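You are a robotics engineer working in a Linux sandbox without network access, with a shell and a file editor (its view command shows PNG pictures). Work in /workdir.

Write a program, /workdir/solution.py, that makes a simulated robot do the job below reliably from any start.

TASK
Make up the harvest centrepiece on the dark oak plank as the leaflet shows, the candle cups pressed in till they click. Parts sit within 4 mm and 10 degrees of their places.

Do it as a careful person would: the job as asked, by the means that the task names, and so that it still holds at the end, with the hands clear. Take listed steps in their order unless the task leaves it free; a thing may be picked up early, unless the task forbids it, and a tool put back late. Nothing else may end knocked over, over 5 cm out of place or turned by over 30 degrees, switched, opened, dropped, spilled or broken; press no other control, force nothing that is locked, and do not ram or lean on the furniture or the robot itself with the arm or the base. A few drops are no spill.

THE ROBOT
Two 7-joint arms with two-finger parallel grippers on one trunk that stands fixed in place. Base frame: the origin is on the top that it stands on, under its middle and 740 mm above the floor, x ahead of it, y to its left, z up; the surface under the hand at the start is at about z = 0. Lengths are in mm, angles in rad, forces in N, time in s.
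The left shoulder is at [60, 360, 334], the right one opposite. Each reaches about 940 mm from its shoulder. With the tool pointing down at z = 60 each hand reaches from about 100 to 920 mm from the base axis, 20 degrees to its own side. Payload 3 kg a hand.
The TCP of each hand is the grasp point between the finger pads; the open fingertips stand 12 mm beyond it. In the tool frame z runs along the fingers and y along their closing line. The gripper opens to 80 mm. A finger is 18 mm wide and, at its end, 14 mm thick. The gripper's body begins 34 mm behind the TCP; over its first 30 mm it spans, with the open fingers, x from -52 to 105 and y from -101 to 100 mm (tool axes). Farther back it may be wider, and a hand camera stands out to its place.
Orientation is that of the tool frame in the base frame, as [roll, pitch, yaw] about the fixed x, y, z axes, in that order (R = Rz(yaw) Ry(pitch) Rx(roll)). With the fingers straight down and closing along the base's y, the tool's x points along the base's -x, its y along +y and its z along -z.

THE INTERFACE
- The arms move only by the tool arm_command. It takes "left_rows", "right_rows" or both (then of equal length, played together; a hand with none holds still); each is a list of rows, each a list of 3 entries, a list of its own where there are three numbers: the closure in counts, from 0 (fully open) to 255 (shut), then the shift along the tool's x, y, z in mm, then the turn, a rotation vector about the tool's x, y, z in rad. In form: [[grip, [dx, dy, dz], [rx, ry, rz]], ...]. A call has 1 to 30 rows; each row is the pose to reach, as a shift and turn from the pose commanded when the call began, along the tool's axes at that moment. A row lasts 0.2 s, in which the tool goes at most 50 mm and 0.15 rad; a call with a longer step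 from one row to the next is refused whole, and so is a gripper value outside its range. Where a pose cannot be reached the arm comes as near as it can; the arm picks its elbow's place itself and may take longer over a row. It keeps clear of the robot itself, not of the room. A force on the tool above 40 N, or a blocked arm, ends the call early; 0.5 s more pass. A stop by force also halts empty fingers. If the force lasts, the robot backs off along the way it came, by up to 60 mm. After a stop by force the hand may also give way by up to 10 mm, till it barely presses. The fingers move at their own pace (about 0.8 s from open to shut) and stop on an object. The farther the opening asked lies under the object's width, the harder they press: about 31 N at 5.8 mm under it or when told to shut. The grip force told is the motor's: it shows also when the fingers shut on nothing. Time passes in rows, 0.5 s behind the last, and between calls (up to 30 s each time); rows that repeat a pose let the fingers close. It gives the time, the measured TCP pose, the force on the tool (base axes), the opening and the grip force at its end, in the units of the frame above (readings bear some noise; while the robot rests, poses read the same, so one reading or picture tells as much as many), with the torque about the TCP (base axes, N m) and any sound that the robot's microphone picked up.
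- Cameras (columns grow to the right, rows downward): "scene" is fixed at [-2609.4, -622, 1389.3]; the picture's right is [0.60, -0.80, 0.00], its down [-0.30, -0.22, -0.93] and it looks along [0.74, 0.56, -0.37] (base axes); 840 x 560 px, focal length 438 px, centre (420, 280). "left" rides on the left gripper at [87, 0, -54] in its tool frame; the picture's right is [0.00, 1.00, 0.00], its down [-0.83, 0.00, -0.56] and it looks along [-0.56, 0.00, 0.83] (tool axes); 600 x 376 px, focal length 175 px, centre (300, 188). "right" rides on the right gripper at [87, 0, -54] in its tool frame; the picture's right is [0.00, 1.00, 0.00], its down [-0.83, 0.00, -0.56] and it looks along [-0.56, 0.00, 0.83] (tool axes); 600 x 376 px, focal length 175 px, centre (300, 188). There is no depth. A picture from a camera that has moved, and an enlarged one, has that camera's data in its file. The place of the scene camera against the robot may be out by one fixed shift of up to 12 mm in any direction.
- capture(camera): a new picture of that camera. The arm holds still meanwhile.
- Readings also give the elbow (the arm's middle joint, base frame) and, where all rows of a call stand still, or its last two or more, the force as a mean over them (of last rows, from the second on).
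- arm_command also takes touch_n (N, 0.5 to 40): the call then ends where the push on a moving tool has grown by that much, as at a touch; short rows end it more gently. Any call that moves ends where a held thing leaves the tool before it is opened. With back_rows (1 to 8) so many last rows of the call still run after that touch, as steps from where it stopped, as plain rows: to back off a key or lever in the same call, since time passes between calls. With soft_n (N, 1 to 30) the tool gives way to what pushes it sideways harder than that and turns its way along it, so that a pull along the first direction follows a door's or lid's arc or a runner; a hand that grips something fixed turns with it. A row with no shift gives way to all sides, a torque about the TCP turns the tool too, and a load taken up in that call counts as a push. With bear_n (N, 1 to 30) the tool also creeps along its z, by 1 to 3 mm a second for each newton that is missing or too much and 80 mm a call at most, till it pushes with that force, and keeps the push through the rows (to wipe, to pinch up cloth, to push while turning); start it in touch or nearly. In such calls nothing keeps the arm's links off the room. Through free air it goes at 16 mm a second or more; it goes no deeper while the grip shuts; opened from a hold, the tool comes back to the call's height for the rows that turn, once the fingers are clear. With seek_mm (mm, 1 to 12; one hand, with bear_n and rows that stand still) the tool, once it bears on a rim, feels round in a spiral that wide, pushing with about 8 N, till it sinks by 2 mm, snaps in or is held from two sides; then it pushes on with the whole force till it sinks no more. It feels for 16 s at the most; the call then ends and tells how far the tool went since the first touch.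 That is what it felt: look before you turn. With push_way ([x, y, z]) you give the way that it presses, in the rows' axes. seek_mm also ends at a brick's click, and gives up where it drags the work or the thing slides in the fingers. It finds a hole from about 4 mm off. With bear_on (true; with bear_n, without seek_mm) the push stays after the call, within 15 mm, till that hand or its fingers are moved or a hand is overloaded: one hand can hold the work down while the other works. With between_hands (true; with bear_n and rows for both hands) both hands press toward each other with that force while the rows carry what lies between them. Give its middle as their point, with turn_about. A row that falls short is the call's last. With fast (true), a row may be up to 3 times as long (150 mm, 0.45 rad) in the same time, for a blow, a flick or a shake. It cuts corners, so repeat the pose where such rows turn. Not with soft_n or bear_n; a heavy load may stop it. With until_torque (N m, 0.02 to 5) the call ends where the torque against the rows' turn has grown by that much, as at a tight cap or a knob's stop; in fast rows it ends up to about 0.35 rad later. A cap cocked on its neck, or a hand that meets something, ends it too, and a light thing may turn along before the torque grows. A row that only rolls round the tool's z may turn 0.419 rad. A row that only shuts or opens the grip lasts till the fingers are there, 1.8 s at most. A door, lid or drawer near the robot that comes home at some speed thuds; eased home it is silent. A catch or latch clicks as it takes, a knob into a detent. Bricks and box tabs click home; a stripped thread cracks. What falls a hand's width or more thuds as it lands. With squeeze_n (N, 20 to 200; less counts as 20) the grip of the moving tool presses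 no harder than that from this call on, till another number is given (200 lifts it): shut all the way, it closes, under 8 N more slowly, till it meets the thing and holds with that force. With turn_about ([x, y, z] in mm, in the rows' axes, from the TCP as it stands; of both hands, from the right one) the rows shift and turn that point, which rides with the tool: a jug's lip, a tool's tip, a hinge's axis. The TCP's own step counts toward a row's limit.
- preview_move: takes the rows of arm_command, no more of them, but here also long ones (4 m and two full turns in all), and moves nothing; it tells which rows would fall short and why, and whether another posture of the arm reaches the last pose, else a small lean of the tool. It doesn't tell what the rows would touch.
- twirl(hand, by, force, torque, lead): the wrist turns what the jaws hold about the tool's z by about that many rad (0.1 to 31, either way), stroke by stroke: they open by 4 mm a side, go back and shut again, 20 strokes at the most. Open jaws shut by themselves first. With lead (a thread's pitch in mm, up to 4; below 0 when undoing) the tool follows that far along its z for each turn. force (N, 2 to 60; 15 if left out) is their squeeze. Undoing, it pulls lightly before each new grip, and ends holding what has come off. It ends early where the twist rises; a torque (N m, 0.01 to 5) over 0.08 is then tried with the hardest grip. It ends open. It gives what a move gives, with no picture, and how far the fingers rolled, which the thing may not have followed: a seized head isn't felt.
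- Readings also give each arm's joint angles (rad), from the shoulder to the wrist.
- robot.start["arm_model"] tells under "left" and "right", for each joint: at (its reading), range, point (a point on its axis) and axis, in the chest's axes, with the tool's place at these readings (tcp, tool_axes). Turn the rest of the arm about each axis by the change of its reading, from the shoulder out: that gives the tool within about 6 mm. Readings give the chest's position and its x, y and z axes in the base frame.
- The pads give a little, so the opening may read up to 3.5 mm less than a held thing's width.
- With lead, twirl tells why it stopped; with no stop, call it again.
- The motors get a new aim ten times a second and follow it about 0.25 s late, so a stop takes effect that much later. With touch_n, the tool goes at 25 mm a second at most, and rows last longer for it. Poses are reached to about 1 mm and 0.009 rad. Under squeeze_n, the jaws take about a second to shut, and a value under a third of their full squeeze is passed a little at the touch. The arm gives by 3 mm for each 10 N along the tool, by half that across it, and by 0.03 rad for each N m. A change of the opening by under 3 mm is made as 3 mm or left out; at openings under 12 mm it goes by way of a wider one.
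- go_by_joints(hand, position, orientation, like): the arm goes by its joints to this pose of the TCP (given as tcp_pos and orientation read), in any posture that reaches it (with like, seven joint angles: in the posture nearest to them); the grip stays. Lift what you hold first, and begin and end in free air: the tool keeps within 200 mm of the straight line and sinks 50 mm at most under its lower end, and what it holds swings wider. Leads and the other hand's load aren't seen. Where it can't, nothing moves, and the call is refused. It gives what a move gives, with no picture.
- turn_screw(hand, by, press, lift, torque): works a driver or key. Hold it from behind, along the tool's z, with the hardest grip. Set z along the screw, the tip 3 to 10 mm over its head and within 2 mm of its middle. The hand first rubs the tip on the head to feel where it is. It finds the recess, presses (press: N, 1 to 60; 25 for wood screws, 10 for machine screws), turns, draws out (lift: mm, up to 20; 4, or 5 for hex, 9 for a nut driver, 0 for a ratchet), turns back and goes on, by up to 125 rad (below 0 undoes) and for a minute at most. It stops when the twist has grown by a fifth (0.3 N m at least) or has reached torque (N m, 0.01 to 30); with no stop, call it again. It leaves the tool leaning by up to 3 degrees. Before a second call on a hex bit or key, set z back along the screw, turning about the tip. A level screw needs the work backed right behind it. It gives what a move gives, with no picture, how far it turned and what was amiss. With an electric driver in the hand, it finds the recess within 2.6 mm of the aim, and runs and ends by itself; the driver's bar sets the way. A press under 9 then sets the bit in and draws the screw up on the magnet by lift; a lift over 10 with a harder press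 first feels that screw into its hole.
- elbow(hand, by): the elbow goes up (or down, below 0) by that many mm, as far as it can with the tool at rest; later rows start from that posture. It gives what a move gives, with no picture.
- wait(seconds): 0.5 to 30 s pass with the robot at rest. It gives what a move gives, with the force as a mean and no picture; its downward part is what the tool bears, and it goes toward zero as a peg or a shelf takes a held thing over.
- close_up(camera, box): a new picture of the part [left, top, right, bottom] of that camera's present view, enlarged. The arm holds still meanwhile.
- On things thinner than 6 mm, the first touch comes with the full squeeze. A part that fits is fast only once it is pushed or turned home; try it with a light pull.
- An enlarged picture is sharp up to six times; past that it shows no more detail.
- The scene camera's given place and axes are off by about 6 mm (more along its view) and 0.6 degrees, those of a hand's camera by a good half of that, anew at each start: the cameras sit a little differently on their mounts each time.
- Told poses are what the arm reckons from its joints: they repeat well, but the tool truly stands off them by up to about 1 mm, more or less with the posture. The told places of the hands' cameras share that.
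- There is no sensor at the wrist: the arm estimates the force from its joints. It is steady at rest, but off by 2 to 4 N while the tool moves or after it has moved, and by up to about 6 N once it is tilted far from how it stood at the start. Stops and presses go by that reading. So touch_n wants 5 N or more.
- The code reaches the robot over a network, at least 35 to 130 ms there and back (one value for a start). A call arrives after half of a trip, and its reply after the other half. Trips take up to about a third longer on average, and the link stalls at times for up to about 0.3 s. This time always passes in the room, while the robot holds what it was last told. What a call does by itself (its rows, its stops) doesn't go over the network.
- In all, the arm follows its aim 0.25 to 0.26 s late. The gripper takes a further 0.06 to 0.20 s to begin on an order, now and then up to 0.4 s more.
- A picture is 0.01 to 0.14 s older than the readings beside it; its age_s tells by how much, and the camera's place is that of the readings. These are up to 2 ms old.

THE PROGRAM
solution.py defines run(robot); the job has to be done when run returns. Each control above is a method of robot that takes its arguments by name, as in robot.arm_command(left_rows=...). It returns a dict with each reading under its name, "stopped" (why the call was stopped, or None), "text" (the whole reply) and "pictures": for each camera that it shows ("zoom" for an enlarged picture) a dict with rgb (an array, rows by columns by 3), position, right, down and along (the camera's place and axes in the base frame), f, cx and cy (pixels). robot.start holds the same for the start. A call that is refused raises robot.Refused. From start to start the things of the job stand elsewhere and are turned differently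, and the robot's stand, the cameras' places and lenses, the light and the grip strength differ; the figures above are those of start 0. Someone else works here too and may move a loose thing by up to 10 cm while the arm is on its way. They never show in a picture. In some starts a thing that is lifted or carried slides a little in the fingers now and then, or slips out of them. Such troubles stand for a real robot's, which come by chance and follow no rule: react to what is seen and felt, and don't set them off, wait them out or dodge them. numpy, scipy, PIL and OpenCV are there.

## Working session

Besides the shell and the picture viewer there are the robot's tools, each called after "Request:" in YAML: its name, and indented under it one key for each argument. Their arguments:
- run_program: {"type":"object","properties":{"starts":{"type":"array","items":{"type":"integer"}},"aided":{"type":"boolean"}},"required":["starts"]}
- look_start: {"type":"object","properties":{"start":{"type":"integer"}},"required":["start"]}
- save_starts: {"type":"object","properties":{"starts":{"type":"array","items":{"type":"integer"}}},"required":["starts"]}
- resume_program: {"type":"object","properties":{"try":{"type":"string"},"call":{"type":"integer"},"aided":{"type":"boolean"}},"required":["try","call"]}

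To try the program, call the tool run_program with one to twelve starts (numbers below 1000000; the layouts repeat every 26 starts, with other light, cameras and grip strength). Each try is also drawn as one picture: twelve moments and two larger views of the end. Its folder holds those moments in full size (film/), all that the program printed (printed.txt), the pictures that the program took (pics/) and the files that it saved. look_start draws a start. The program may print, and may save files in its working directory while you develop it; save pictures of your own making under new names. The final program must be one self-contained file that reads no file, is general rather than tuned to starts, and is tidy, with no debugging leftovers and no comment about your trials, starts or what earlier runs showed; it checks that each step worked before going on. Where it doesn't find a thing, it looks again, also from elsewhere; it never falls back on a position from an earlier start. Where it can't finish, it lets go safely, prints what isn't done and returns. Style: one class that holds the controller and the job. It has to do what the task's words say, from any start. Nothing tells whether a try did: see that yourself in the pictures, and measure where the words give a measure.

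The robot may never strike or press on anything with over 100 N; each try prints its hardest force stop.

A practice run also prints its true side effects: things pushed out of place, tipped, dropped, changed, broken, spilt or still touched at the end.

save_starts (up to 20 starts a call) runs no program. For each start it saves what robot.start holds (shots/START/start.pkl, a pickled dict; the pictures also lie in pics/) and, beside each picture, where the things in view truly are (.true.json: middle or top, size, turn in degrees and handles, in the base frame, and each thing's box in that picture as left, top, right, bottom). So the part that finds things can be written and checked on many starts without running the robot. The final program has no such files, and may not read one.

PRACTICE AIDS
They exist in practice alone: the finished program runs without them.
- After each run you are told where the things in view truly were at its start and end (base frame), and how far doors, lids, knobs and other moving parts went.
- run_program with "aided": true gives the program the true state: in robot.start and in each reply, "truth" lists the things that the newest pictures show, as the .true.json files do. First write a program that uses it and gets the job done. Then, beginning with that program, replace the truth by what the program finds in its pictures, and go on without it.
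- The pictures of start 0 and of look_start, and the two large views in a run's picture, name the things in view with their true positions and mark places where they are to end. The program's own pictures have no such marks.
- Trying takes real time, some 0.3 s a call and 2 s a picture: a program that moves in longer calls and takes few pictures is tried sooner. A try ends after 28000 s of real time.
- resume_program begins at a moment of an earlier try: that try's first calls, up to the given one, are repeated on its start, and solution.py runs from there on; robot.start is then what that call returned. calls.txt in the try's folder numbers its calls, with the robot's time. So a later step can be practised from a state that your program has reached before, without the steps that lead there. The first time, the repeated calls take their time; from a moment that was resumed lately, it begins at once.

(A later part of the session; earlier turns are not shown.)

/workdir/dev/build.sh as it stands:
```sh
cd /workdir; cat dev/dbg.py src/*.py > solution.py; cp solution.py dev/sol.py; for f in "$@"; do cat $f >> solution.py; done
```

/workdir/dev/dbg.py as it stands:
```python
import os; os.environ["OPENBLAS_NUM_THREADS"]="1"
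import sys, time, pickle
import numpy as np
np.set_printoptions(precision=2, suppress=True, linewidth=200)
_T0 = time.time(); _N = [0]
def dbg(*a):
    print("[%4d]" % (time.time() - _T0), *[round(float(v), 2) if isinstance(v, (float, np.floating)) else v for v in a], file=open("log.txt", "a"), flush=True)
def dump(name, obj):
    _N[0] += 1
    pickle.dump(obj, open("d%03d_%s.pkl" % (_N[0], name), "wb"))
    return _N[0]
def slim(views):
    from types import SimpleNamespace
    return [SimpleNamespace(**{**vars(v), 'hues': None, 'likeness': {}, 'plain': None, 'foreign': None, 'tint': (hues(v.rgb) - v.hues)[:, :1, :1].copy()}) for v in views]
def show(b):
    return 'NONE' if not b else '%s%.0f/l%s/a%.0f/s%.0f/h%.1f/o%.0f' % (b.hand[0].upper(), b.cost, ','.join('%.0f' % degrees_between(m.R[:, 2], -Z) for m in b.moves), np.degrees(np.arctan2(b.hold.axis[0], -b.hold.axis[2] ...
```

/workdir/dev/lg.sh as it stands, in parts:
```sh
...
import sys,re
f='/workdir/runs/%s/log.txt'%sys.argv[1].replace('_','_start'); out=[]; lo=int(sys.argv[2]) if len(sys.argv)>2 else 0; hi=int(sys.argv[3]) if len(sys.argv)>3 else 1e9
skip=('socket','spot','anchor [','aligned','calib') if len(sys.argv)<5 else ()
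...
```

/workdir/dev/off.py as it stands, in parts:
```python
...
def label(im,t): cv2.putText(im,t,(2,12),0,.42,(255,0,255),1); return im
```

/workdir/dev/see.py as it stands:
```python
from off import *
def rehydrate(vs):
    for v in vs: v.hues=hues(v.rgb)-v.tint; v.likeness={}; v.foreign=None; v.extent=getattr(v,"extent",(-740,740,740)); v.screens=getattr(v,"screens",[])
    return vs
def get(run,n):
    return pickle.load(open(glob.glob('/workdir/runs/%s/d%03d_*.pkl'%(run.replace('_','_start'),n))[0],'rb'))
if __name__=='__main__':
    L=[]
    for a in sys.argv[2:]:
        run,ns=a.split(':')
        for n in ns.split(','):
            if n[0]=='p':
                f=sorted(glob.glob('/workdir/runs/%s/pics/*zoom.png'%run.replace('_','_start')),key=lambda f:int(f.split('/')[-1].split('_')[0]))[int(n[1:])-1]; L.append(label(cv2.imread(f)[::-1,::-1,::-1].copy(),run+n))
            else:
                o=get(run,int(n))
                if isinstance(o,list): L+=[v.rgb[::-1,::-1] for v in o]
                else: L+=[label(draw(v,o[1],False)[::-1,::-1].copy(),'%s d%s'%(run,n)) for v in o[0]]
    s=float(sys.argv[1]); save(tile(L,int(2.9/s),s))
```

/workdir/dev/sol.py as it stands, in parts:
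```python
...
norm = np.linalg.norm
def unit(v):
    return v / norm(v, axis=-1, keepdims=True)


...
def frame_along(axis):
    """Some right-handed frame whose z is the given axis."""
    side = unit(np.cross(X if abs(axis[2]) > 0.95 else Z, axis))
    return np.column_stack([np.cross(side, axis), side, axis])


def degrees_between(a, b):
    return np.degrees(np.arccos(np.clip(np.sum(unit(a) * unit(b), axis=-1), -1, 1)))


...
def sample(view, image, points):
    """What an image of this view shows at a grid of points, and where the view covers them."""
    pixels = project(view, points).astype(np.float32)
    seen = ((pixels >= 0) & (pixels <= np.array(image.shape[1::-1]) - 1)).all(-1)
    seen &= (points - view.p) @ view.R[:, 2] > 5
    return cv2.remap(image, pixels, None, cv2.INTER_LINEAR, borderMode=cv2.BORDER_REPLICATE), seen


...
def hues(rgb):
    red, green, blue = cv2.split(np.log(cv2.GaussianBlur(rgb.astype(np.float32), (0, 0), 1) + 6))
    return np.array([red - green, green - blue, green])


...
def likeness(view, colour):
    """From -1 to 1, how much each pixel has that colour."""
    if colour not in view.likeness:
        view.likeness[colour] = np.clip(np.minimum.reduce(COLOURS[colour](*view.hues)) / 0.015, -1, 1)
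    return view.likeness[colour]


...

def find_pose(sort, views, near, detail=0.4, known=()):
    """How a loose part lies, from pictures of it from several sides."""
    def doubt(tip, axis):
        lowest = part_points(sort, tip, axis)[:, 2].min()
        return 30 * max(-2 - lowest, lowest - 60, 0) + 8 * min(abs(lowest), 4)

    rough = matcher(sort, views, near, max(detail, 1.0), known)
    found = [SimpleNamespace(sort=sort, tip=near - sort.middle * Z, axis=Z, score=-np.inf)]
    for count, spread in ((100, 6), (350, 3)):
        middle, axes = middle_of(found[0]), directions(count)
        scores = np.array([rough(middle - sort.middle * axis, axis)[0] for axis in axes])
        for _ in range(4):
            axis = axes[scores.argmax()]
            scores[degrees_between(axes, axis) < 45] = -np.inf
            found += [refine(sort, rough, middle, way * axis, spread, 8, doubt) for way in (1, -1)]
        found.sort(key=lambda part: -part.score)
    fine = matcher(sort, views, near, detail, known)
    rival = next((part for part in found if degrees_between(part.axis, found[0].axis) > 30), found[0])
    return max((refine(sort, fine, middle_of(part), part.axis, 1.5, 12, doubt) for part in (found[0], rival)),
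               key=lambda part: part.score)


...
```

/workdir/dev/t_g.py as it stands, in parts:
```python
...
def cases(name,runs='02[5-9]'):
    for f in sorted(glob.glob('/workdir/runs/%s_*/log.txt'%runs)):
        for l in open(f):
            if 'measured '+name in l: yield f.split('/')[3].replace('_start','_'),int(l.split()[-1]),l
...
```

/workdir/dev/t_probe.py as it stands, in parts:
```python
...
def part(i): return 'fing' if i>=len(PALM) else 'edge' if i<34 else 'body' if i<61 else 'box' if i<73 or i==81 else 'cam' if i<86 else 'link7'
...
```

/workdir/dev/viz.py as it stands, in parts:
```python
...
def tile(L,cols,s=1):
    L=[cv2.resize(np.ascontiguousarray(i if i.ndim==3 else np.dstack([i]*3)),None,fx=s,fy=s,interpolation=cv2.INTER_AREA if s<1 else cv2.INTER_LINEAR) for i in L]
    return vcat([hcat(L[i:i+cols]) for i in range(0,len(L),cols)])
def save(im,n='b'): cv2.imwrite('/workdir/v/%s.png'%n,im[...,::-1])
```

Request:
resume_program:
  try: "051_start88"
  call: 335
  aided: true

```text
start 88: the program ran to its end; ended at 1126 s after 360 calls; force stops 1, the hardest at 41 N; side effects: none; picture: runs/055_start88/film.png
truly, at the start (base frame, mm): oak plank middle [248.0, -129.0, 23.0], turned 19.0 degrees; short candle middle [229.0, 124.0, 63.0], turned -108.0 degrees; tall candle middle [252.0, 195.0, 83.0], turned -108.0 degrees; short candle middle [206.0, 52.0, 63.0], turned -108.0 degrees; white gourd middle [281.0, -628.0, 23.0], turned 55.0 degrees; orange gourd middle [224.0, -365.0, 28.0], turned -83.0 degrees; green gourd middle [640.0, -520.0, 28.0], turned -134.0 degrees; striped gourd middle [434.0, -330.0, 31.0], turned 117.0 degrees; heather posy middle [391.0, -633.0, 14.0], turned 148.0 degrees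; heather posy middle [576.0, -406.0, 14.0], turned -57.0 degrees; candle cup middle [320.0, 392.0, 21.0], turned -177.0 degrees; candle cup middle [359.0, 50.0, 21.0], turned 105.0 degrees; candle cup middle [84.0, 74.0, 21.0], turned 89.0 degrees; centrepiece leaflet middle [585.0, 14.0, 133.0], turned -78.0 degrees; gourd block middle [325.0, -435.0, 17.0], turned -90.0 degrees
truly, at the end (base frame, mm): oak plank middle [249.0, -131.0, 23.0], turned 19.0 degrees; short candle middle [228.0, 125.0, 63.0], turned -101.0 degrees; tall candle middle [257.0, 203.0, 84.0], turned -108.0 degrees; short candle middle [201.0, 62.0, 63.0], turned -120.0 degrees; white gourd middle [281.0, -628.0, 23.0], turned 55.0 degrees; orange gourd middle [224.0, -365.0, 28.0], turned -83.0 degrees; green gourd middle [640.0, -520.0, 28.0], turned -134.0 degrees; striped gourd middle [434.0, -330.0, 31.0], turned 117.0 degrees; heather posy middle [391.0, -633.0, 14.0], turned 148.0 degrees; heather posy middle [175.0, -132.0, 81.0], turned -55.0 degrees; candle cup middle [362.0, -62.0, 54.0], turned -143.0 degrees; candle cup middle [376.0, 55.0, 18.0], turned 103.0 degrees; candle cup middle [117.0, -148.0, 51.0], turned 114.0 degrees; candle block middle [196.0, 135.0, 17.0], turned -108.0 degrees; gourd block middle [325.0, -435.0, 17.0], turned -90.0 degrees; centrepiece leaflet middle [585.0, 14.0, 133.0], turned -78.0 degrees
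[[-0.38 -0.83 -0.42]
 [-0.55  0.56 -0.62]
 [ 0.74 -0.   -0.67]]

 0.4 19 r [-0.2 -0.5 84. ] 0 | d [ 1.8  1.5 81. ] 2 | [-2.  0.  2.]  [ 0.8  0.5 81. ] 0 | 
 0.4 64 r [ 0.8 -0.5 83. ] 0 | d [ 1.8  2.5 81. ] 2 | [-1. -2. -3.]  [-2.2 -3.5 81. ] 6 | 
 0.4 109 r [-1.2  0.5 84. ] 2 | d [-1.2  1.5 81. ] 2 | [-0. -1.  2.]  [-1.2  1.5 81. ] 2 | 
 0.4 154 r [-0.2 -0.5 84. ] 0 | d [-1.2  0.5 81. ] 1 | [ 0. -1.  1.]  [-0.2  0.5 81. ] 0 | 
 0.4 199 r [ 0.8 -0.5 84. ] 1 | d [-2.2 -1.5 81. ] 3 | [-0. -1.  1.]  [-3.2 -1.5 81. ] 5 | 
 0.4 244 r [ 0.8  0.5 84. ] 1 | d [-1.2 -3.5 81. ] 5 | [-2.  1.  2.]  [-2.2 -3.5 81. ] 6 | 
 0.4 289 r [ 0.8  0.5 83. ] 0 | d [ 0.8 -0.5 81. ] 2 | [-1.  2.  1.]  [ 0.8  1.5 81. ] 1 | 
 0.4 334 r [-0.2  0.5 84. ] 1 | d [ 2.8  0.5 81. ] 3 | [-3.  2.  4.]  [ 3.8  0.5 81. ] 3 | 
 1.0 19 r [-0.2  0.5 83. ] 1 | d [ 2.8  1.5 81. ] 4 | [-1.  1.  3.]  [ 2.8  5.5 81. ] 8 | 
 1.0 64 r [-0.2 -0.5 84. ] 1 | d [ 0.8  2.5 81. ] 2 | [-2. -2.  2.]  [ 1.8  3.5 81. ] 3 | 
 1.0 109 r [-0.2  0.5 84. ] 1 | d [-1.2  3.5 81. ] 4 | [-1. -1.  2.]  [ 2.8  5.5 81. ] 8 | 
 1.0 154 r [-0.2 -0.5 84. ] 1 | d [-3.2  1.5 81. ] 3 | [ 0. -1.  1.]  [-3.2  1.5 81. ] 3 | 
 1.0 199 r [-0.2 -2.5 86. ] 3 | d [-3.2 -2.5 81. ] 5 | [0. 0. 4.]  [-2.2 -5.5 81. ] 8 | 
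 1.0 244 r [-0.2  0.5 84. ] 1 | d [-1.2 -1.5 81. ] 3 | [-1.  4.  3.]  [-2.2 -5.5 81. ] 8 | 
 1.0 289 r [ 0.8  0.5 83. ] 1 | d [ 0.8 -1.5 81. ] 2 | [-3.  7.  5.]  [ 2.8 -4.5 81. ] 6 | 
 1.0 334 r [-2.2 -6.5 81. ] 8 | d [-2.2 -7.5 81. ] 8 | [-3.  5. -0.]  [-2.2 -7.5 81. ] 8 | 
 1.6 19 r [-2.2 -7.5 81. ] 8 | d [-2.2 -7.5 81. ] 8 | [-0.  0.  0.]  [-2.2 -7.5 81. ] 8 | 
 1.6 64 r [-2.2 -7.5 81. ] 8 | d [-2.2 -7.5 81. ] 8 | [-2.  0. -4.]  [-2.2 -7.5 81. ] 8 | 
 1.6 109 r [-2.2 -7.5 81. ] 8 | d [-2.2 -7.5 81. ] 8 | [-3. -9.  2.]  [-2.2 -7.5 81. ] 8 | 
 1.6 154 r [-2.2 -7.5 81. ] 8 | d [-2.2 -7.5 81. ] 8 | [-1.  0. -2.]  [-2.2 -7.5 81. ] 8 | 
 1.6 199 r [-2.2 -7.5 81. ] 8 | d [-2.2 -7.5 81. ] 8 | [ 0.  2. -3.]  [-2.2 -7.5 81. ] 8 | 
 1.6 244 r [-2.2 -7.5 81. ] 8 | d [-2.2 -7.5 81. ] 8 | [ 0.  1. -3.]  [-2.2 -7.5 81. ] 8 | 
 1.6 289 r [-2.2 -7.5 81. ] 8 | d [-2.2 -7.5 81. ] 8 | [-0.  1. -3.]  [-2.2 -7.5 81. ] 8 | 
 1.6 334 r [-2.2 -7.5 81. ] 8 | d [-2.2 -7.5 81. ] 8 | [-2. -2. -6.]  [-2.2 -7.5 81. ] 8 |
```

```bash
cd /workdir && sh dev/build.sh && cd dev && python3 see.py .7 051_88:11,15,12,16 051_75:12,16 051_79:9,10
```

```text
(no output)
```

View /workdir/v/b.png

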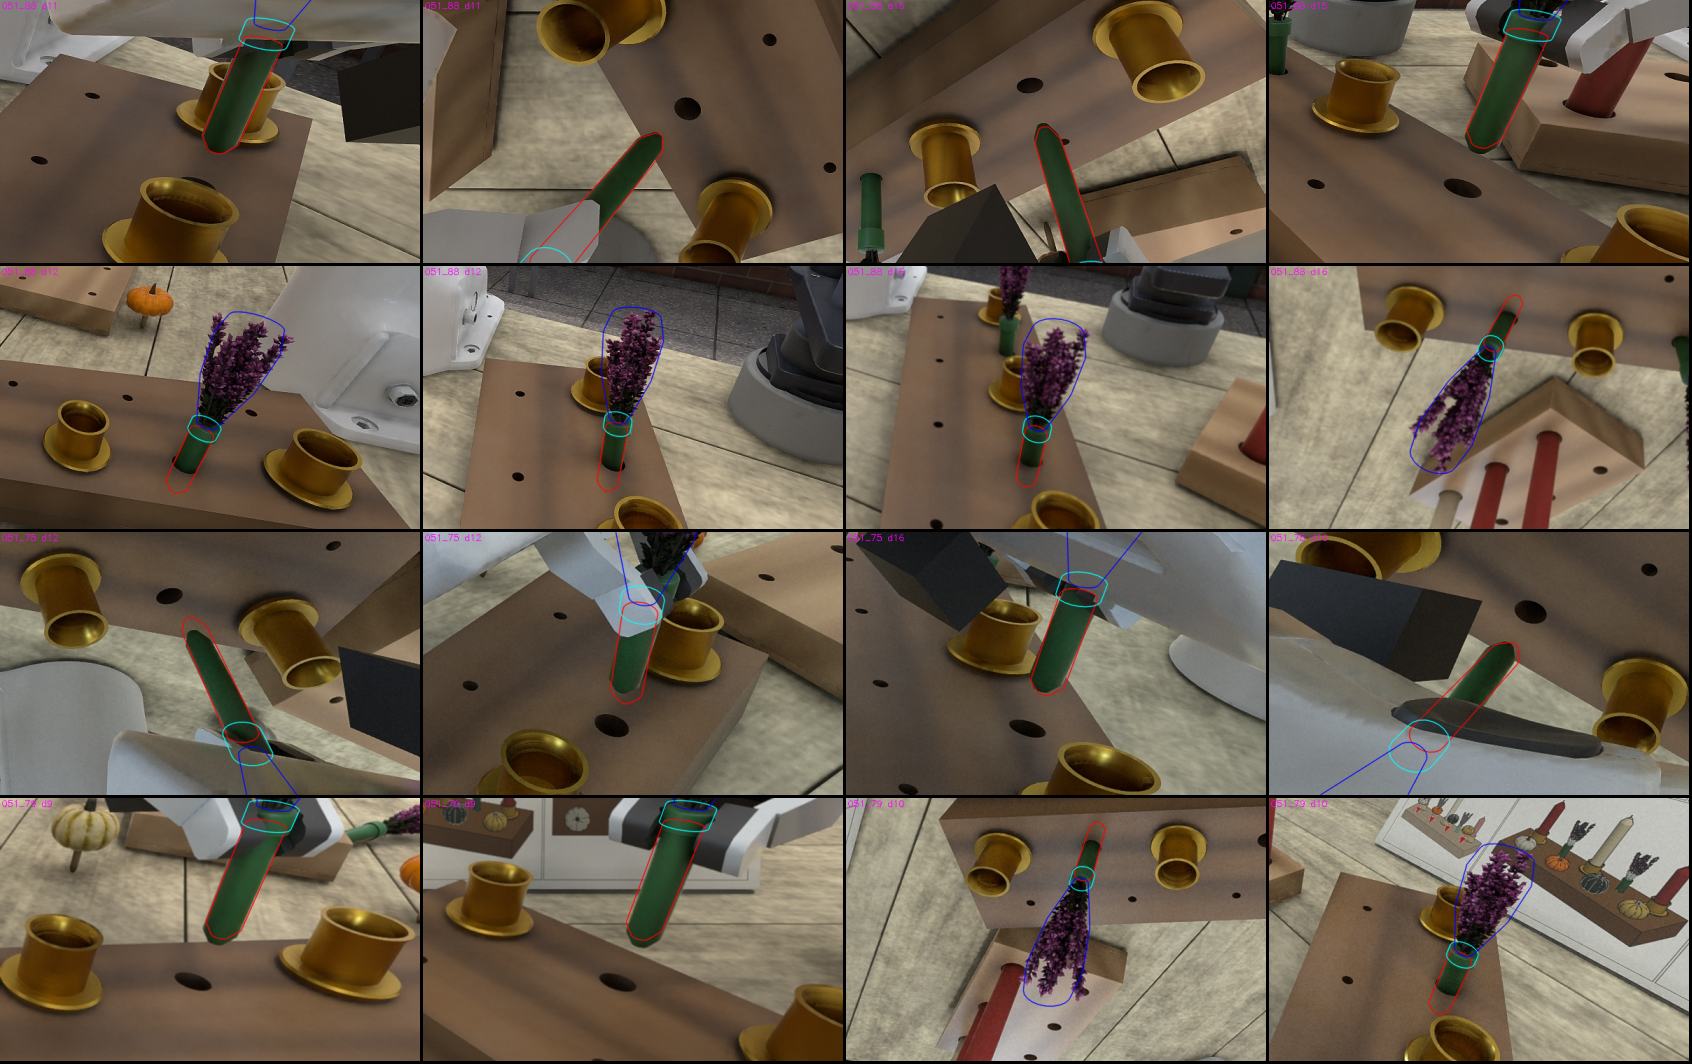

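```bash
cd /workdir/dev && cat > t_tube.py <<'EOF'
from see import *
import re
def trued(part, views, lowest, dbgim=None):
    """A posy's pose made exact by the straight edges of its tube"""
    heights, across = np.arange(-10, 47, 0.5), np.arange(-10, 10.05, 0.1)
    frame, rows, ends = frame_along(part.axis)[:, :2], [], []
    for view in views:
        sight = unit(part.tip - view.p)
        side = unit(np.cross(part.axis, sight))
        points = part.tip + np.outer(heights, part.axis)[:, None] + np.outer(across, side)
        strip, seen = sample(view, view.rgb.astype(np.float32), points)
        green = sample(view, likeness(view, "tube"), points)[0] * seen > 0
        edge = norm(np.gradient(cv2.GaussianBlur(strip, (0, 0), 2, sigmaY=0.7), axis=1), axis=2)
        left, right = (across[(edge * (way * across > 3.5) * np.roll(green, 10 * way, 1)).argmax(1)] for way in (-1, 1))
        good = (np.abs(right - left - 12) < 0.5) & (heights > lowest)
        rows += [(*side @ frame, *height * side @ frame, middle) for height, middle in zip(heights[good], (left + right)[good] / 2)]
        ends.append(heights[(green.sum(1) > 25).argmax()] + 2 * abs(sight @ part.axis) / norm(np.cross(sight, part.axis)))
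        if dbgim is not None:
            im=strip.astype(np.uint8).copy()
            for i in np.flatnonzero(good):
                for u in (left[i],right[i]): im[i,int(round(u*10+100))]=(255,0,0)
            im[(green.sum(1) > 25).argmax(),:30]=(0,0,255)
            dbgim.append(cv2.resize(im,(134,380)))
            W.append(np.median((right-left)[good]) if good.any() else np.nan)
    if len(rows)<5: return part,0,0,ends
    rows=np.array(rows)
    fit = least_squares(lambda x: np.append(10 * (rows[:, :4] @ x - rows[:, 4]), x * (0.5, 0.5, 25, 25)), np.zeros(4), loss="soft_l1", x_scale="jac")
    x=fit.x
    return SimpleNamespace(sort=part.sort, tip=part.tip + frame @ x[:2], axis=unit(part.axis + frame @ x[2:])), len(rows), fit.fun[:-4].std()/10, ends
W=[];L=[]
for d in sorted(glob.glob('/workdir/runs/051_*')):
    run=d.split('/')[-1].replace('start','')
    for l in open(d+'/log.txt'):
        m=re.search(r'(measured|verify) heather posy.* (\d+)$',l.strip())
        if m:
            vs,f=get(run,int(m[2])); rehydrate(vs); ims=[]
            g,n,sd,ends=trued(f,vs[:2],7 if m[1]=='measured' else 28,ims)
            if m[1]==sys.argv[1]: L+=[label(i,run[4:]+':'+m[2]) for i in ims]
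            print(run,m[1][:4],m[2],'at',f.tip[:2].round(),'n',n,'sd %.2f'%sd,'tilt',np.degrees(f.axis[:2]).round(1),'->',np.degrees(g.axis[:2]).round(1),'%.1f'%degrees_between(g.axis,Z),'dtip',(g.tip-f.tip)[:2].round(1),np.round(ends,1) if m[1]=='measured' else '')
print(np.nanpercentile(W,[5,25,50,75,95]))
save(tile(L[:39],13,1))
EOF
python3 t_tube.py measured
```

```text
051_66 meas 11 at [364. 171.] n 109 sd 0.12 tilt [-0.5 -0.4] -> [-0.   0.2] 0.2 dtip [-0.3 -0.5] [-1.6 -1.5]
051_66 veri 12 at [363. 170.] n 52 sd 0.04 tilt [1.8 3.7] -> [1.9 7.8] 8.1 dtip [-0.2 -3. ] 
051_66 meas 14 at [385.  43.] n 108 sd 0.08 tilt [ 0.5 -0.7] -> [ 0.9 -0. ] 0.9 dtip [-0.2 -0.2] [-0.6 -0.5]
051_66 veri 15 at [386.  42.] n 57 sd 0.05 tilt [ 0.1 -1.6] -> [ 0.4 -1.8] 1.9 dtip [-0.2  0.4] 
051_66 veri 50 at [363. 171.] n 60 sd 0.05 tilt [2.1 4.2] -> [2.8 6.6] 7.1 dtip [-1.  -2.6] 
051_66 veri 51 at [385.  43.] n 54 sd 0.04 tilt [ 1.3 -2.6] -> [-1.2 -1.6] 2.0 dtip [ 1.6 -0.9] 
051_72 meas 13 at [184. 226.] n 95 sd 0.06 tilt [-4.  -1.2] -> [-4.2  3.1] 5.2 dtip [ 0.1 -1.5] [-1.7 -1. ]
051_72 veri 14 at [181. 226.] n 43 sd 0.03 tilt [0.6 2.9] -> [1.4 3.6] 3.9 dtip [-0.2 -0.9] 
051_72 meas 16 at [329.  38.] n 97 sd 0.12 tilt [-1.6  1.7] -> [-1.4 -0.3] 1.4 dtip [0.1 0.6] [-1.1 -0.9]
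051_72 veri 17 at [312. 242.] n 48 sd 0.04 tilt [-4.7 -1.8] -> [-3.8 -0.7] 3.9 dtip [-0.3 -0.9] 
051_72 veri 45 at [180. 226.] n 42 sd 0.04 tilt [1.3 2.9] -> [1.8 3.4] 3.8 dtip [-0.  -0.7] 
051_72 veri 46 at [310. 241.] n 61 sd 0.06 tilt [-3.5  0.5] -> [-3.2 -0.7] 3.3 dtip [0.8 0.9] 
051_75 meas 12 at [ 259. -275.] n 120 sd 0.09 tilt [0.4 8.6] -> [-1.1  1.3] 1.7 dtip [0.6 3.9] [6.9 6. ]
051_75 meas 13 at [ 259. -265.] n 113 sd 0.09 tilt [ -2.3 -10.2] -> [-0.3 -6.8] 6.8 dtip [-0.7 -1.2] [0.  0.1]
051_75 veri 14 at [ 257. -269.] n 43 sd 0.04 tilt [-2.6 -4.3] -> [-3.2 -3.7] 4.9 dtip [1.1 0.1] 
051_75 meas 16 at [ 225. -147.] n 104 sd 0.05 tilt [4.2 8.9] -> [-0.  0.] 0.0 dtip [2.  3.1] [1.4 1.9]
051_75 veri 17 at [ 225. -144.] n 47 sd 0.04 tilt [-2.4 -4.6] -> [-3.5 -6.9] 7.8 dtip [1.1 1.9] 
051_75 veri 42 at [ 258. -269.] n 43 sd 0.05 tilt [-4.4 -3.6] -> [-4.4 -2.8] 5.2 dtip [ 1.  -0.3] 
051_75 veri 43 at [ 226. -145.] n 33 sd 0.04 tilt [-3.5 -3.3] -> [-2.4 -6.4] 6.8 dtip [-0.3  2.2] 
051_76 meas 12 at [359. 193.] n 88 sd 0.10 tilt [ 0.8 -0.7] -> [ 0.1 -1.6] 1.6 dtip [0.4 0.4] [-1.6 -1.5]
051_76 veri 13 at [359. 191.] n 45 sd 0.04 tilt [1.6 0.1] -> [1.2 0.2] 1.2 dtip [0.7 0.8] 
051_76 meas 16 at [361.  62.] n 102 sd 0.10 tilt [-0.  0.] -> [1.3 0.3] 1.3 dtip [ 0.4 -0.5] [-3.1 -3.1]
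051_76 veri 17 at [361.  60.] n 57 sd 0.05 tilt [ 2.1 -2.4] -> [ 1.9 -2.3] 3.0 dtip [0.3 0.4] 
051_76 veri 41 at [361.  61.] n 61 sd 0.05 tilt [ 2.  -3.1] -> [ 2.6 -2.4] 3.6 dtip [-0.3 -0.5] 
051_77 meas 10 at [355. -58.] n 102 sd 0.12 tilt [-2.2 -0.9] -> [ 0.2 -2.6] 2.6 dtip [-0.6  0.7] [-1.6 -1.6]
051_77 veri 11 at [355. -57.] n 54 sd 0.04 tilt [ 3.1 -3.2] -> [ 5.6 -3.9] 6.8 dtip [-1.9  0.8] 
051_77 meas 13 at [226. -76.] n 135 sd 0.30 tilt [-0.6  0.3] -> [-0.4  1.5] 1.6 dtip [ 0.1 -1. ] [-2.6 -2.5]
051_77 veri 14 at [225. -76.] n 36 sd 0.03 tilt [ 1.4 -1.8] -> [0.9 0.3] 1.0 dtip [ 0.8 -1.2] 
051_77 veri 37 at [355. -58.] n 48 sd 0.03 tilt [ 3.3 -1.9] -> [ 5.7 -3.4] 6.7 dtip [-1.8  1.1] 
051_77 veri 38 at [225. -76.] n 34 sd 0.04 tilt [ 1.2 -2.1] -> [ 0.7 -0.5] 0.8 dtip [ 0.8 -1.1] 
051_79 meas 9 at [360. -42.] n 116 sd 0.16 tilt [1.1 1.6] -> [1.2 1.8] 2.2 dtip [ 0.1 -1.2] [-3.  -3.1]
051_79 veri 10 at [363. -42.] n 50 sd 0.09 tilt [-0.7 -0.8] -> [-0.2  0.5] 0.5 dtip [-0.1 -1.4] 
051_79 meas 13 at [ 254. -112.] n 99 sd 0.12 tilt [-0.6 -1. ] -> [-0.6 -0.8] 1.0 dtip [ 0.6 -1.2] [-2.6 -2.1]
051_79 veri 14 at [ 253. -114.] n 56 sd 0.04 tilt [-1.3  0.7] -> [-0.8  0.4] 0.9 dtip [-0.3 -0.3] 
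051_79 veri 37 at [362. -42.] n 53 sd 0.05 tilt [-0.8 -1.1] -> [0.5 0.3] 0.5 dtip [-0.7 -1.1] 
051_79 veri 38 at [ 254. -115.] n 55 sd 0.06 tilt [-1.8  2.2] -> [-0.2  1.9] 1.9 dtip [-1.  -0.2] 
051_80 meas 12 at [322. 291.] n 65 sd 0.08 tilt [-0.4  1.2] -> [-0.7 -1.2] 1.4 dtip [0.1 1. ] [-1.1 -1.1]
051_80 veri 13 at [322. 290.] n 61 sd 0.04 tilt [-2.2 -3.8] -> [-4.5 -4.5] 6.4 dtip [2.  0.7] 
051_80 meas 16 at [324. 160.] n 45 sd 0.12 tilt [10.6  8.6] -> [11.9  7.5] 14.2 dtip [0.2 0.7] [-0.9 -0.5]
051_80 meas 17 at [325. 161.] n 88 sd 0.13 tilt [ -5.1 -10.8] -> [ -9.3 -12. ] 15.4 dtip [1.3 0.6] [-1.6  0. ]
051_80 veri 18 at [324. 159.] n 46 sd 0.06 tilt [-5.6  0.2] -> [-6.  -0.1] 6.0 dtip [ 1.3 -0.1] 
051_80 veri 43 at [322. 290.] n 56 sd 0.04 tilt [-1.6 -3.6] -> [-4.8 -4.6] 6.7 dtip [2.6 1.2] 
051_80 veri 44 at [325. 159.] n 41 sd 0.05 tilt [-6.   0.4] -> [-6.2 -0.5] 6.3 dtip [1.2 0.6] 
051_82 meas 9 at [376. 221.] n 98 sd 0.06 tilt [-2.2  3.4] -> [-2.7  2.3] 3.6 dtip [0.4 0. ] [-1.3 -0.5]
051_82 veri 10 at [374. 221.] n 52 sd 0.04 tilt [-0.4 -5.8] -> [-2.6 -5.5] 6.1 dtip [1.5 0.2] 
051_82 meas 12 at [285. 127.] n 14 sd 0.04 tilt [ 2.8 -0.7] -> [ 0.5 -0.4] 0.6 dtip [0.9 0.7] [-2.6 -1. ]
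051_82 veri 13 at [283. 127.] n 44 sd 0.04 tilt [-2.3 -1. ] -> [-4.2 -2.4] 4.8 dtip [1.2 0.4] 
051_82 veri 38 at [376. 220.] n 57 sd 0.04 tilt [-2.7 -6. ] -> [-2.2 -4.5] 5.0 dtip [ 0.1 -0.4] 
051_82 veri 39 at [283. 127.] n 43 sd 0.04 tilt [-2.2 -2.2] -> [-5.9 -1.2] 6.0 dtip [ 2.9 -0. ] 
051_83 meas 9 at [595. -52.] n 46 sd 0.04 tilt [ 4.2 -0.7] -> [ 4.8 -0.8] 4.8 dtip [ 0.4 -0.1] [-1.5 -2.7]
051_83 veri 10 at [359. 171.] n 49 sd 0.04 tilt [-1.4 -1.2] -> [-2.5 -0.1] 2.5 dtip [ 0.5 -0.4] 
051_83 meas 12 at [251. 102.] n 0 sd 0.00 tilt [-3.1 -1.4] -> [-3.1 -1.4] 3.4 dtip [0. 0.] [-3.8 -4.1]
051_83 veri 13 at [251. 102.] n 42 sd 0.03 tilt [1.4 0.2] -> [2.1 1.4] 2.6 dtip [-0.2 -0.7] 
051_83 veri 37 at [359. 171.] n 49 sd 0.04 tilt [ 1.6 -1.6] -> [0.2 1.4] 1.4 dtip [ 0.5 -1.6] 
051_83 veri 38 at [250. 102.] n 39 sd 0.10 tilt [1.5 0.6] -> [3.1 5.5] 6.4 dtip [-0.7 -3.9] 
051_85 meas 9 at [288.  17.] n 65 sd 0.08 tilt [ 0.3 -3.4] -> [-0.6 -0.7] 0.9 dtip [ 0.3 -0.8] [-1.7 -1.6]
051_85 veri 10 at [287.  15.] n 27 sd 0.06 tilt [0.8 4.9] -> [-3.8  7.4] 8.4 dtip [ 3.4 -2.2] 
051_85 meas 12 at [ 286. -114.] n 87 sd 0.06 tilt [ 2.8 -3.5] -> [1.6 0.7] 1.7 dtip [ 0.1 -1. ] [-1.2 -1.2]
051_85 veri 13 at [ 287. -116.] n 57 sd 0.04 tilt [0.7 5.7] -> [-1.7  6.5] 6.7 dtip [ 1.5 -1.3] 
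051_85 veri 37 at [287.  14.] n 28 sd 0.06 tilt [1.3 6.3] -> [-0.7  6.4] 6.5 dtip [ 1.1 -0.9] 
051_85 veri 38 at [ 287. -116.] n 63 sd 0.04 tilt [0.5 6.3] -> [-2.1  6. ] 6.4 dtip [ 1.8 -0.7] 
051_88 meas 11 at [ 179. -122.] n 74 sd 0.14 tilt [-0.  -0.3] -> [-1.2 -1.2] 1.7 dtip [ 0.9 -0. ] [ 0.4 -0. ]
051_88 veri 12 at [ 177. -124.] n 40 sd 0.04 tilt [-2.2 -4.8] -> [-4.1 -5.2] 6.6 dtip [1.3 0.5] 
051_88 meas 15 at [299. -80.] n 121 sd 0.16 tilt [-0.6  0.3] -> [-0.3  1.2] 1.2 dtip [-0.1 -0.1] [-1.1 -2.6]
051_88 veri 16 at [300. -81.] n 49 sd 0.04 tilt [ 6.9 -2. ] -> [ 6.7 -1.9] 6.9 dtip [-0.1 -0.4] 
051_88 veri 42 at [170. -81.] n 30 sd 0.03 tilt [-2.5 -4.8] -> [-4.3 -6.3] 7.6 dtip [1.5 1.4] 
051_88 veri 43 at [297. -53.] n 30 sd 0.06 tilt [ 7.2 -4.6] -> [ 7.7 -6.4] 10.1 dtip [-0.4  1.6] 
051_89 meas 11 at [285. 229.] n 120 sd 0.08 tilt [0.6 2.7] -> [-0.3  0.5] 0.6 dtip [0.2 0.5] [-1.9 -1.1]
051_89 veri 12 at [285. 229.] n 53 sd 0.05 tilt [-0.1 -3.8] -> [-1.8 -5.6] 5.9 dtip [1.2 1.6] 
051_89 meas 14 at [303.  96.] n 107 sd 0.12 tilt [0.5 5. ] -> [-1.4  4.5] 4.7 dtip [1.3 0.4] [-2.7 -2.1]
051_89 veri 15 at [302. 100.] n 43 sd 0.06 tilt [ 1.7 -3.8] -> [ 0.4 -2.6] 2.6 dtip [ 1.3 -0.2] 
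051_89 veri 49 at [332. 229.] n 54 sd 0.05 tilt [-0.8 -4.8] -> [-4.3 -6.1] 7.5 dtip [2.7 2. ] 
[11.8 12.  12.2 12.3 12.5]
```

View /workdir/v/b.png

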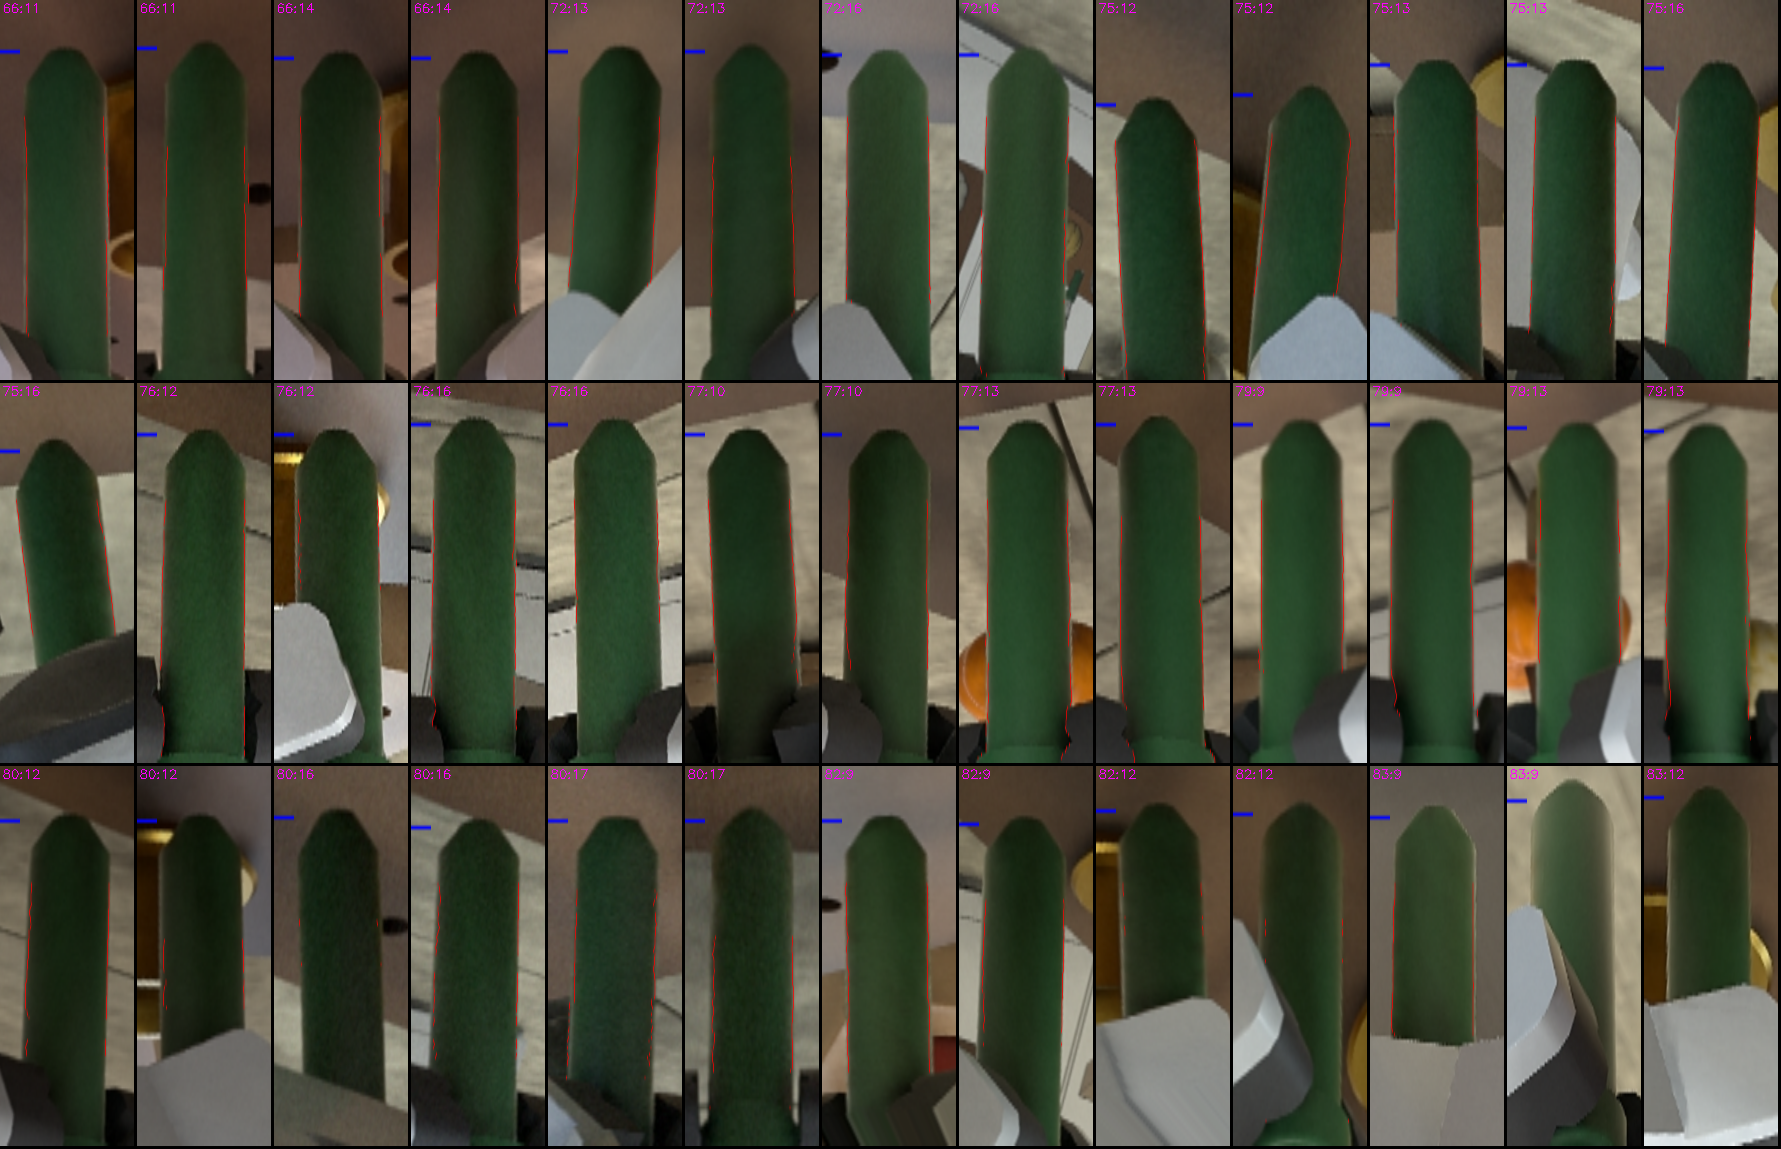

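```bash
cd /workdir && cat > /tmp/e2.py <<'EOF'
import sys; sys.path.insert(0,'/workdir/dev'); from ed import *
sub('''def find_pose(sort, views, near''','''def trued(posy, views, floor=-np.inf):
    """A posy's pose made exact by the straight edges of its tube and, where that shows, by the tube's end."""
    heights, across = np.arange(-10, 46, 0.5), np.arange(-11, 11.05, 0.1)
    frame, line = frame_along(posy.axis), posy.tip + np.outer(heights, posy.axis)
    rows, ends = [], []
    for view in views:
        sight = unit(posy.tip - view.p)
        side = np.cross(posy.axis, sight)
        points = line[:, None] + np.outer(across, unit(side))
        strip, seen = sample(view, view.rgb.astype(np.float32), points)
        green_width = 0.1 * (seen & (sample(view, view.hues[0], points)[0] < -0.1)).sum(1)
        edges = norm(np.gradient(cv2.GaussianBlur(strip, (0, 0), 2, sigmaY=0.7), axis=1), axis=2)
        middles = across[61:-61][(edges[:, :-122] * edges[:, 122:]).argmax(1)]
        whole = (np.abs(green_width - 11) < 2.5) & (heights > 7) & (line[:, 2] > floor + 3)
        if whole.sum() < 14:
            return posy
        way = unit(side) @ frame[:, :2]
        rows += [(*way, *height * way, middle) for height, middle in zip(heights[whole], middles[whole])]
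        ends.append(heights[(green_width > 2.5).argmax()] + 2 + 2 * abs(sight @ posy.axis) / norm(side))
    rows, x = np.array(rows), np.zeros(4)
    for loss in ("soft_l1", "cauchy"):
        x = least_squares(lambda x: rows[:, :4] @ x - rows[:, 4], x, loss=loss, f_scale=0.06, x_scale="jac").x
    along = np.mean(ends) * (np.ptp(ends) < 2 and posy.tip[2] > floor)
    trued.last = len(rows), np.median(abs(rows[:, :4] @ x - rows[:, 4])), np.round(ends, 1)  #DBG
    return SimpleNamespace(**vars(posy) | {"tip": posy.tip + frame @ (*x[:2], along), "axis": unit(frame @ (*x[2:], 1))})


def find_pose(sort, views, near''',1)
EOF
python3 /tmp/e2.py; sh dev/build.sh; cd dev; cat > t_tube2.py <<'EOF'
from see import *
import re
for d in sorted(glob.glob('/workdir/runs/%s_*'%sys.argv[1])):
    run=d.split('/')[-1].replace('start','')
    for l in open(d+'/log.txt'):
        m=re.search(r'(measured|verify) heather posy.* (\d+)$',l.strip())
        if m:
            vs,f=get(run,int(m[2])); rehydrate(vs); trued.last=(0,0,0)
            fl=-np.inf if m[1]=='measured' else 45
            g=trued(f,vs[:2],fl); n,sd,ends=trued.last; g2=trued(g,vs[:2],fl)
            print(run,m[1][:4],m[2],f.tip[:2].round(),'n',n,'%.2f'%sd,np.degrees(g.axis[:2]).round(1),np.degrees(g2.axis[:2]).round(1),ends if m[1]=='measured' else '')
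EOF
python3 t_tube2.py 051
```

```text
051_66 meas 11 [364. 171.] n 153 0.06 [-0.6 -0. ] [-0.6  0.1] [0.4 0.5]
051_66 veri 12 [363. 170.] n 69 0.01 [2.3 7.2] [2.4 7.6] 
051_66 meas 14 [385.  43.] n 129 0.04 [ 0.8 -0.4] [ 0.8 -0.4] [0.9 1. ]
051_66 veri 15 [386.  42.] n 71 0.03 [ 0.3 -1.1] [ 0.3 -1.1] 
051_66 veri 50 [363. 171.] n 73 0.04 [2.7 6.5] [2.7 6.5] 
051_66 veri 51 [385.  43.] n 74 0.04 [ 0.8 -1.6] [ 1.  -1.6] 
051_72 meas 13 [184. 226.] n 120 0.04 [-4.1  3.2] [-4.1  3.1] [0.3 1. ]
051_72 veri 14 [181. 226.] n 73 0.04 [1.  4.5] [0.9 4.5] 
051_72 meas 16 [329.  38.] n 129 0.04 [-1.5 -0.3] [-1.6  0.3] [0.4 0.6]
051_72 veri 17 [312. 242.] n 74 0.03 [-2.7 -1.3] [-2.7 -1.4] 
051_72 veri 45 [180. 226.] n 73 0.04 [0.8 4.4] [0.8 4.4] 
051_72 veri 46 [310. 241.] n 73 0.04 [-3.3 -0.7] [-3.3 -0.7] 
051_75 meas 12 [ 259. -275.] n 133 0.03 [-0.8  1.7] [-0.9  1. ] [8.4 7.5]
051_75 meas 13 [ 259. -265.] n 138 0.03 [-1.4 -8.3] [-1.4 -8.3] [2.  1.6]
051_75 veri 14 [ 257. -269.] n 72 0.03 [-3.6 -3.9] [-3.5 -3.9] 
051_75 meas 16 [ 225. -147.] n 120 0.03 [0.1 0.8] [-0.2 -0. ] [2.9 3.4]
051_75 veri 17 [ 225. -144.] n 73 0.04 [-3.8 -7.1] [-3.8 -7.1] 
051_75 veri 42 [ 258. -269.] n 73 0.03 [-3.7 -3. ] [-3.7 -3. ] 
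051_75 veri 43 [ 226. -145.] n 71 0.03 [-2.9 -7.2] [-3.  -7.1] 
051_76 meas 12 [359. 193.] n 93 0.05 [ 1.2 -1.7] [ 0.5 -2.3] [0.4 0.5]
051_76 veri 13 [359. 191.] n 68 0.04 [ 0.1 -0. ] [0.1 0. ] 
051_76 meas 16 [361.  62.] n 146 0.06 [1.6 0.1] [1.6 0.1] [-1.6 -1.6]
051_76 veri 17 [361.  60.] n 71 0.04 [ 2.4 -2.7] [ 2.4 -2.7] 
051_76 veri 41 [361.  61.] n 69 0.03 [ 2.9 -2.8] [ 2.8 -2.8] 
051_77 meas 10 [355. -58.] n 139 0.05 [ 0.1 -1.9] [ 0.1 -1.9] [-0.1  0.4]
051_77 veri 11 [355. -57.] n 73 0.03 [ 5.7 -3.6] [ 5.7 -3.6] 
051_77 meas 13 [226. -76.] n 148 0.04 [0.  0.5] [0.  0.6] [-1.1 -1. ]
051_77 veri 14 [225. -76.] n 71 0.03 [1.  0.7] [1.  0.7] 
051_77 veri 37 [355. -58.] n 74 0.03 [ 5.9 -3.5] [ 5.9 -3.8] 
051_77 veri 38 [225. -76.] n 70 0.04 [-0.3 -0.4] [-0.3 -0.3] 
051_79 meas 9 [360. -42.] n 140 0.06 [0.8 1.7] [0.8 1.7] [-1.  -1.6]
051_79 veri 10 [363. -42.] n 71 0.03 [-0.1  0.8] [-0.1  0.8] 
051_79 meas 13 [ 254. -112.] n 129 0.07 [ 0.4 -1.8] [ 0.4 -1.8] [-1.1 -0.6]
051_79 veri 14 [ 253. -114.] n 70 0.03 [-0.4  0.5] [-0.3  0.4] 
051_79 veri 37 [362. -42.] n 72 0.03 [0.5 0.5] [0.5 0.5] 
051_79 veri 38 [ 254. -115.] n 74 0.03 [-0.2  0.3] [-0.2  0.2] 
051_80 meas 12 [322. 291.] n 111 0.04 [-1.8 -2.3] [-1.8 -2.2] [0.9 0.9]
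051_80 veri 13 [322. 290.] n 74 0.04 [-4.5 -4.4] [-4.5 -4.5] 
051_80 meas 16 [324. 160.] n 137 0.04 [-2.1 -4. ] [43.4 36.7] [0.6 1. ]
051_80 meas 17 [325. 161.] n 132 0.03 [ -7.2 -11.8] [ -7.2 -11.8] [0.4 1.5]
051_80 veri 18 [324. 159.] n 71 0.05 [-5.4 -0.4] [-5.2 -0.3] 
051_80 veri 43 [322. 290.] n 75 0.04 [-4.8 -4.4] [-4.5 -4.5] 
051_80 veri 44 [325. 159.] n 75 0.04 [-5.9 -0.9] [-6.  -0.9] 
051_82 meas 9 [376. 221.] n 122 0.04 [-2.7  1.6] [-2.6  1.6] [0.2 1. ]
051_82 veri 10 [374. 221.] n 72 0.03 [-1.7 -5.1] [-1.8 -5.2] 
051_82 meas 12 [285. 127.] n 78 0.07 [7.2 9.3] [-0.2 -2.9] [-1.1  0.5]
051_82 veri 13 [283. 127.] n 67 0.04 [-4.6 -1.5] [-4.6 -1.5] 
051_82 veri 38 [376. 220.] n 71 0.03 [-2.2 -5.4] [-2.2 -5.4] 
051_82 veri 39 [283. 127.] n 72 0.03 [-4.9 -2. ] [-4.9 -2. ] 
051_83 meas 9 [595. -52.] n 63 0.03 [  2.2 -12.6] [  1.4 -16.1] [-0.5 -2.7]
051_83 veri 10 [359. 171.] n 72 0.03 [-2.1 -0.2] [-2.1 -0.2] 
051_83 meas 12 [251. 102.] n 56 0.09 [-18.9 -14.9] [-1.2  0.9] [-2.3 -2.6]
051_83 veri 13 [251. 102.] n 72 0.04 [2.2 1.6] [2.3 1.6] 
051_83 veri 37 [359. 171.] n 72 0.03 [0.2 0.6] [0.2 0.5] 
051_83 veri 38 [250. 102.] n 69 0.05 [4.5 2.2] [4.9 1.9] 
051_85 meas 9 [288.  17.] n 120 0.06 [-0.5 -0.8] [-0.5 -0.9] [ 0.3 -0.1]
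051_85 veri 10 [287.  15.] n 73 0.03 [-1.2  6.1] [-1.1  6.1] 
051_85 meas 12 [ 286. -114.] n 115 0.05 [2.2 0.1] [2.2 0.2] [0.8 0.8]
051_85 veri 13 [ 287. -116.] n 73 0.03 [-1.5  5.6] [-1.4  5.5] 
051_85 veri 37 [287.  14.] n 74 0.03 [-0.4  6.2] [-0.4  6.2] 
051_85 veri 38 [ 287. -116.] n 74 0.02 [-1.9  5.6] [-1.6  5.7] 
051_88 meas 11 [ 179. -122.] n 118 0.05 [-1.5 -1.6] [-1.6 -1.6] [1.9 2. ]
051_88 veri 12 [ 177. -124.] n 73 0.03 [-3.7 -5.2] [-3.7 -5.2] 
051_88 meas 15 [299. -80.] n 154 0.10 [-0.6  0.5] [-0.6  0.3] [ 0.4 -0.6]
051_88 veri 16 [300. -81.] n 72 0.03 [ 6.6 -1.3] [ 6.6 -1.4] 
051_88 veri 42 [170. -81.] n 71 0.04 [-4.3 -6.8] [-4.3 -6.8] 
051_88 veri 43 [297. -53.] n 70 0.03 [ 6.7 -4.8] [ 6.8 -4.8] 
051_89 meas 11 [285. 229.] n 139 0.05 [-1.6 -0.7] [-1.5 -0.6] [0.1 0.9]
051_89 veri 12 [285. 229.] n 72 0.03 [-1.6 -5.3] [-1.7 -5.2] 
051_89 meas 14 [303.  96.] n 123 0.07 [0.3 4.3] [0.2 4.2] [-1.2 -0.6]
051_89 veri 15 [302. 100.] n 71 0.03 [-0.1 -2.8] [ 0.  -2.7] 
051_89 veri 49 [332. 229.] n 73 0.04 [-4.  -5.7] [-3.9 -5.7] 
```

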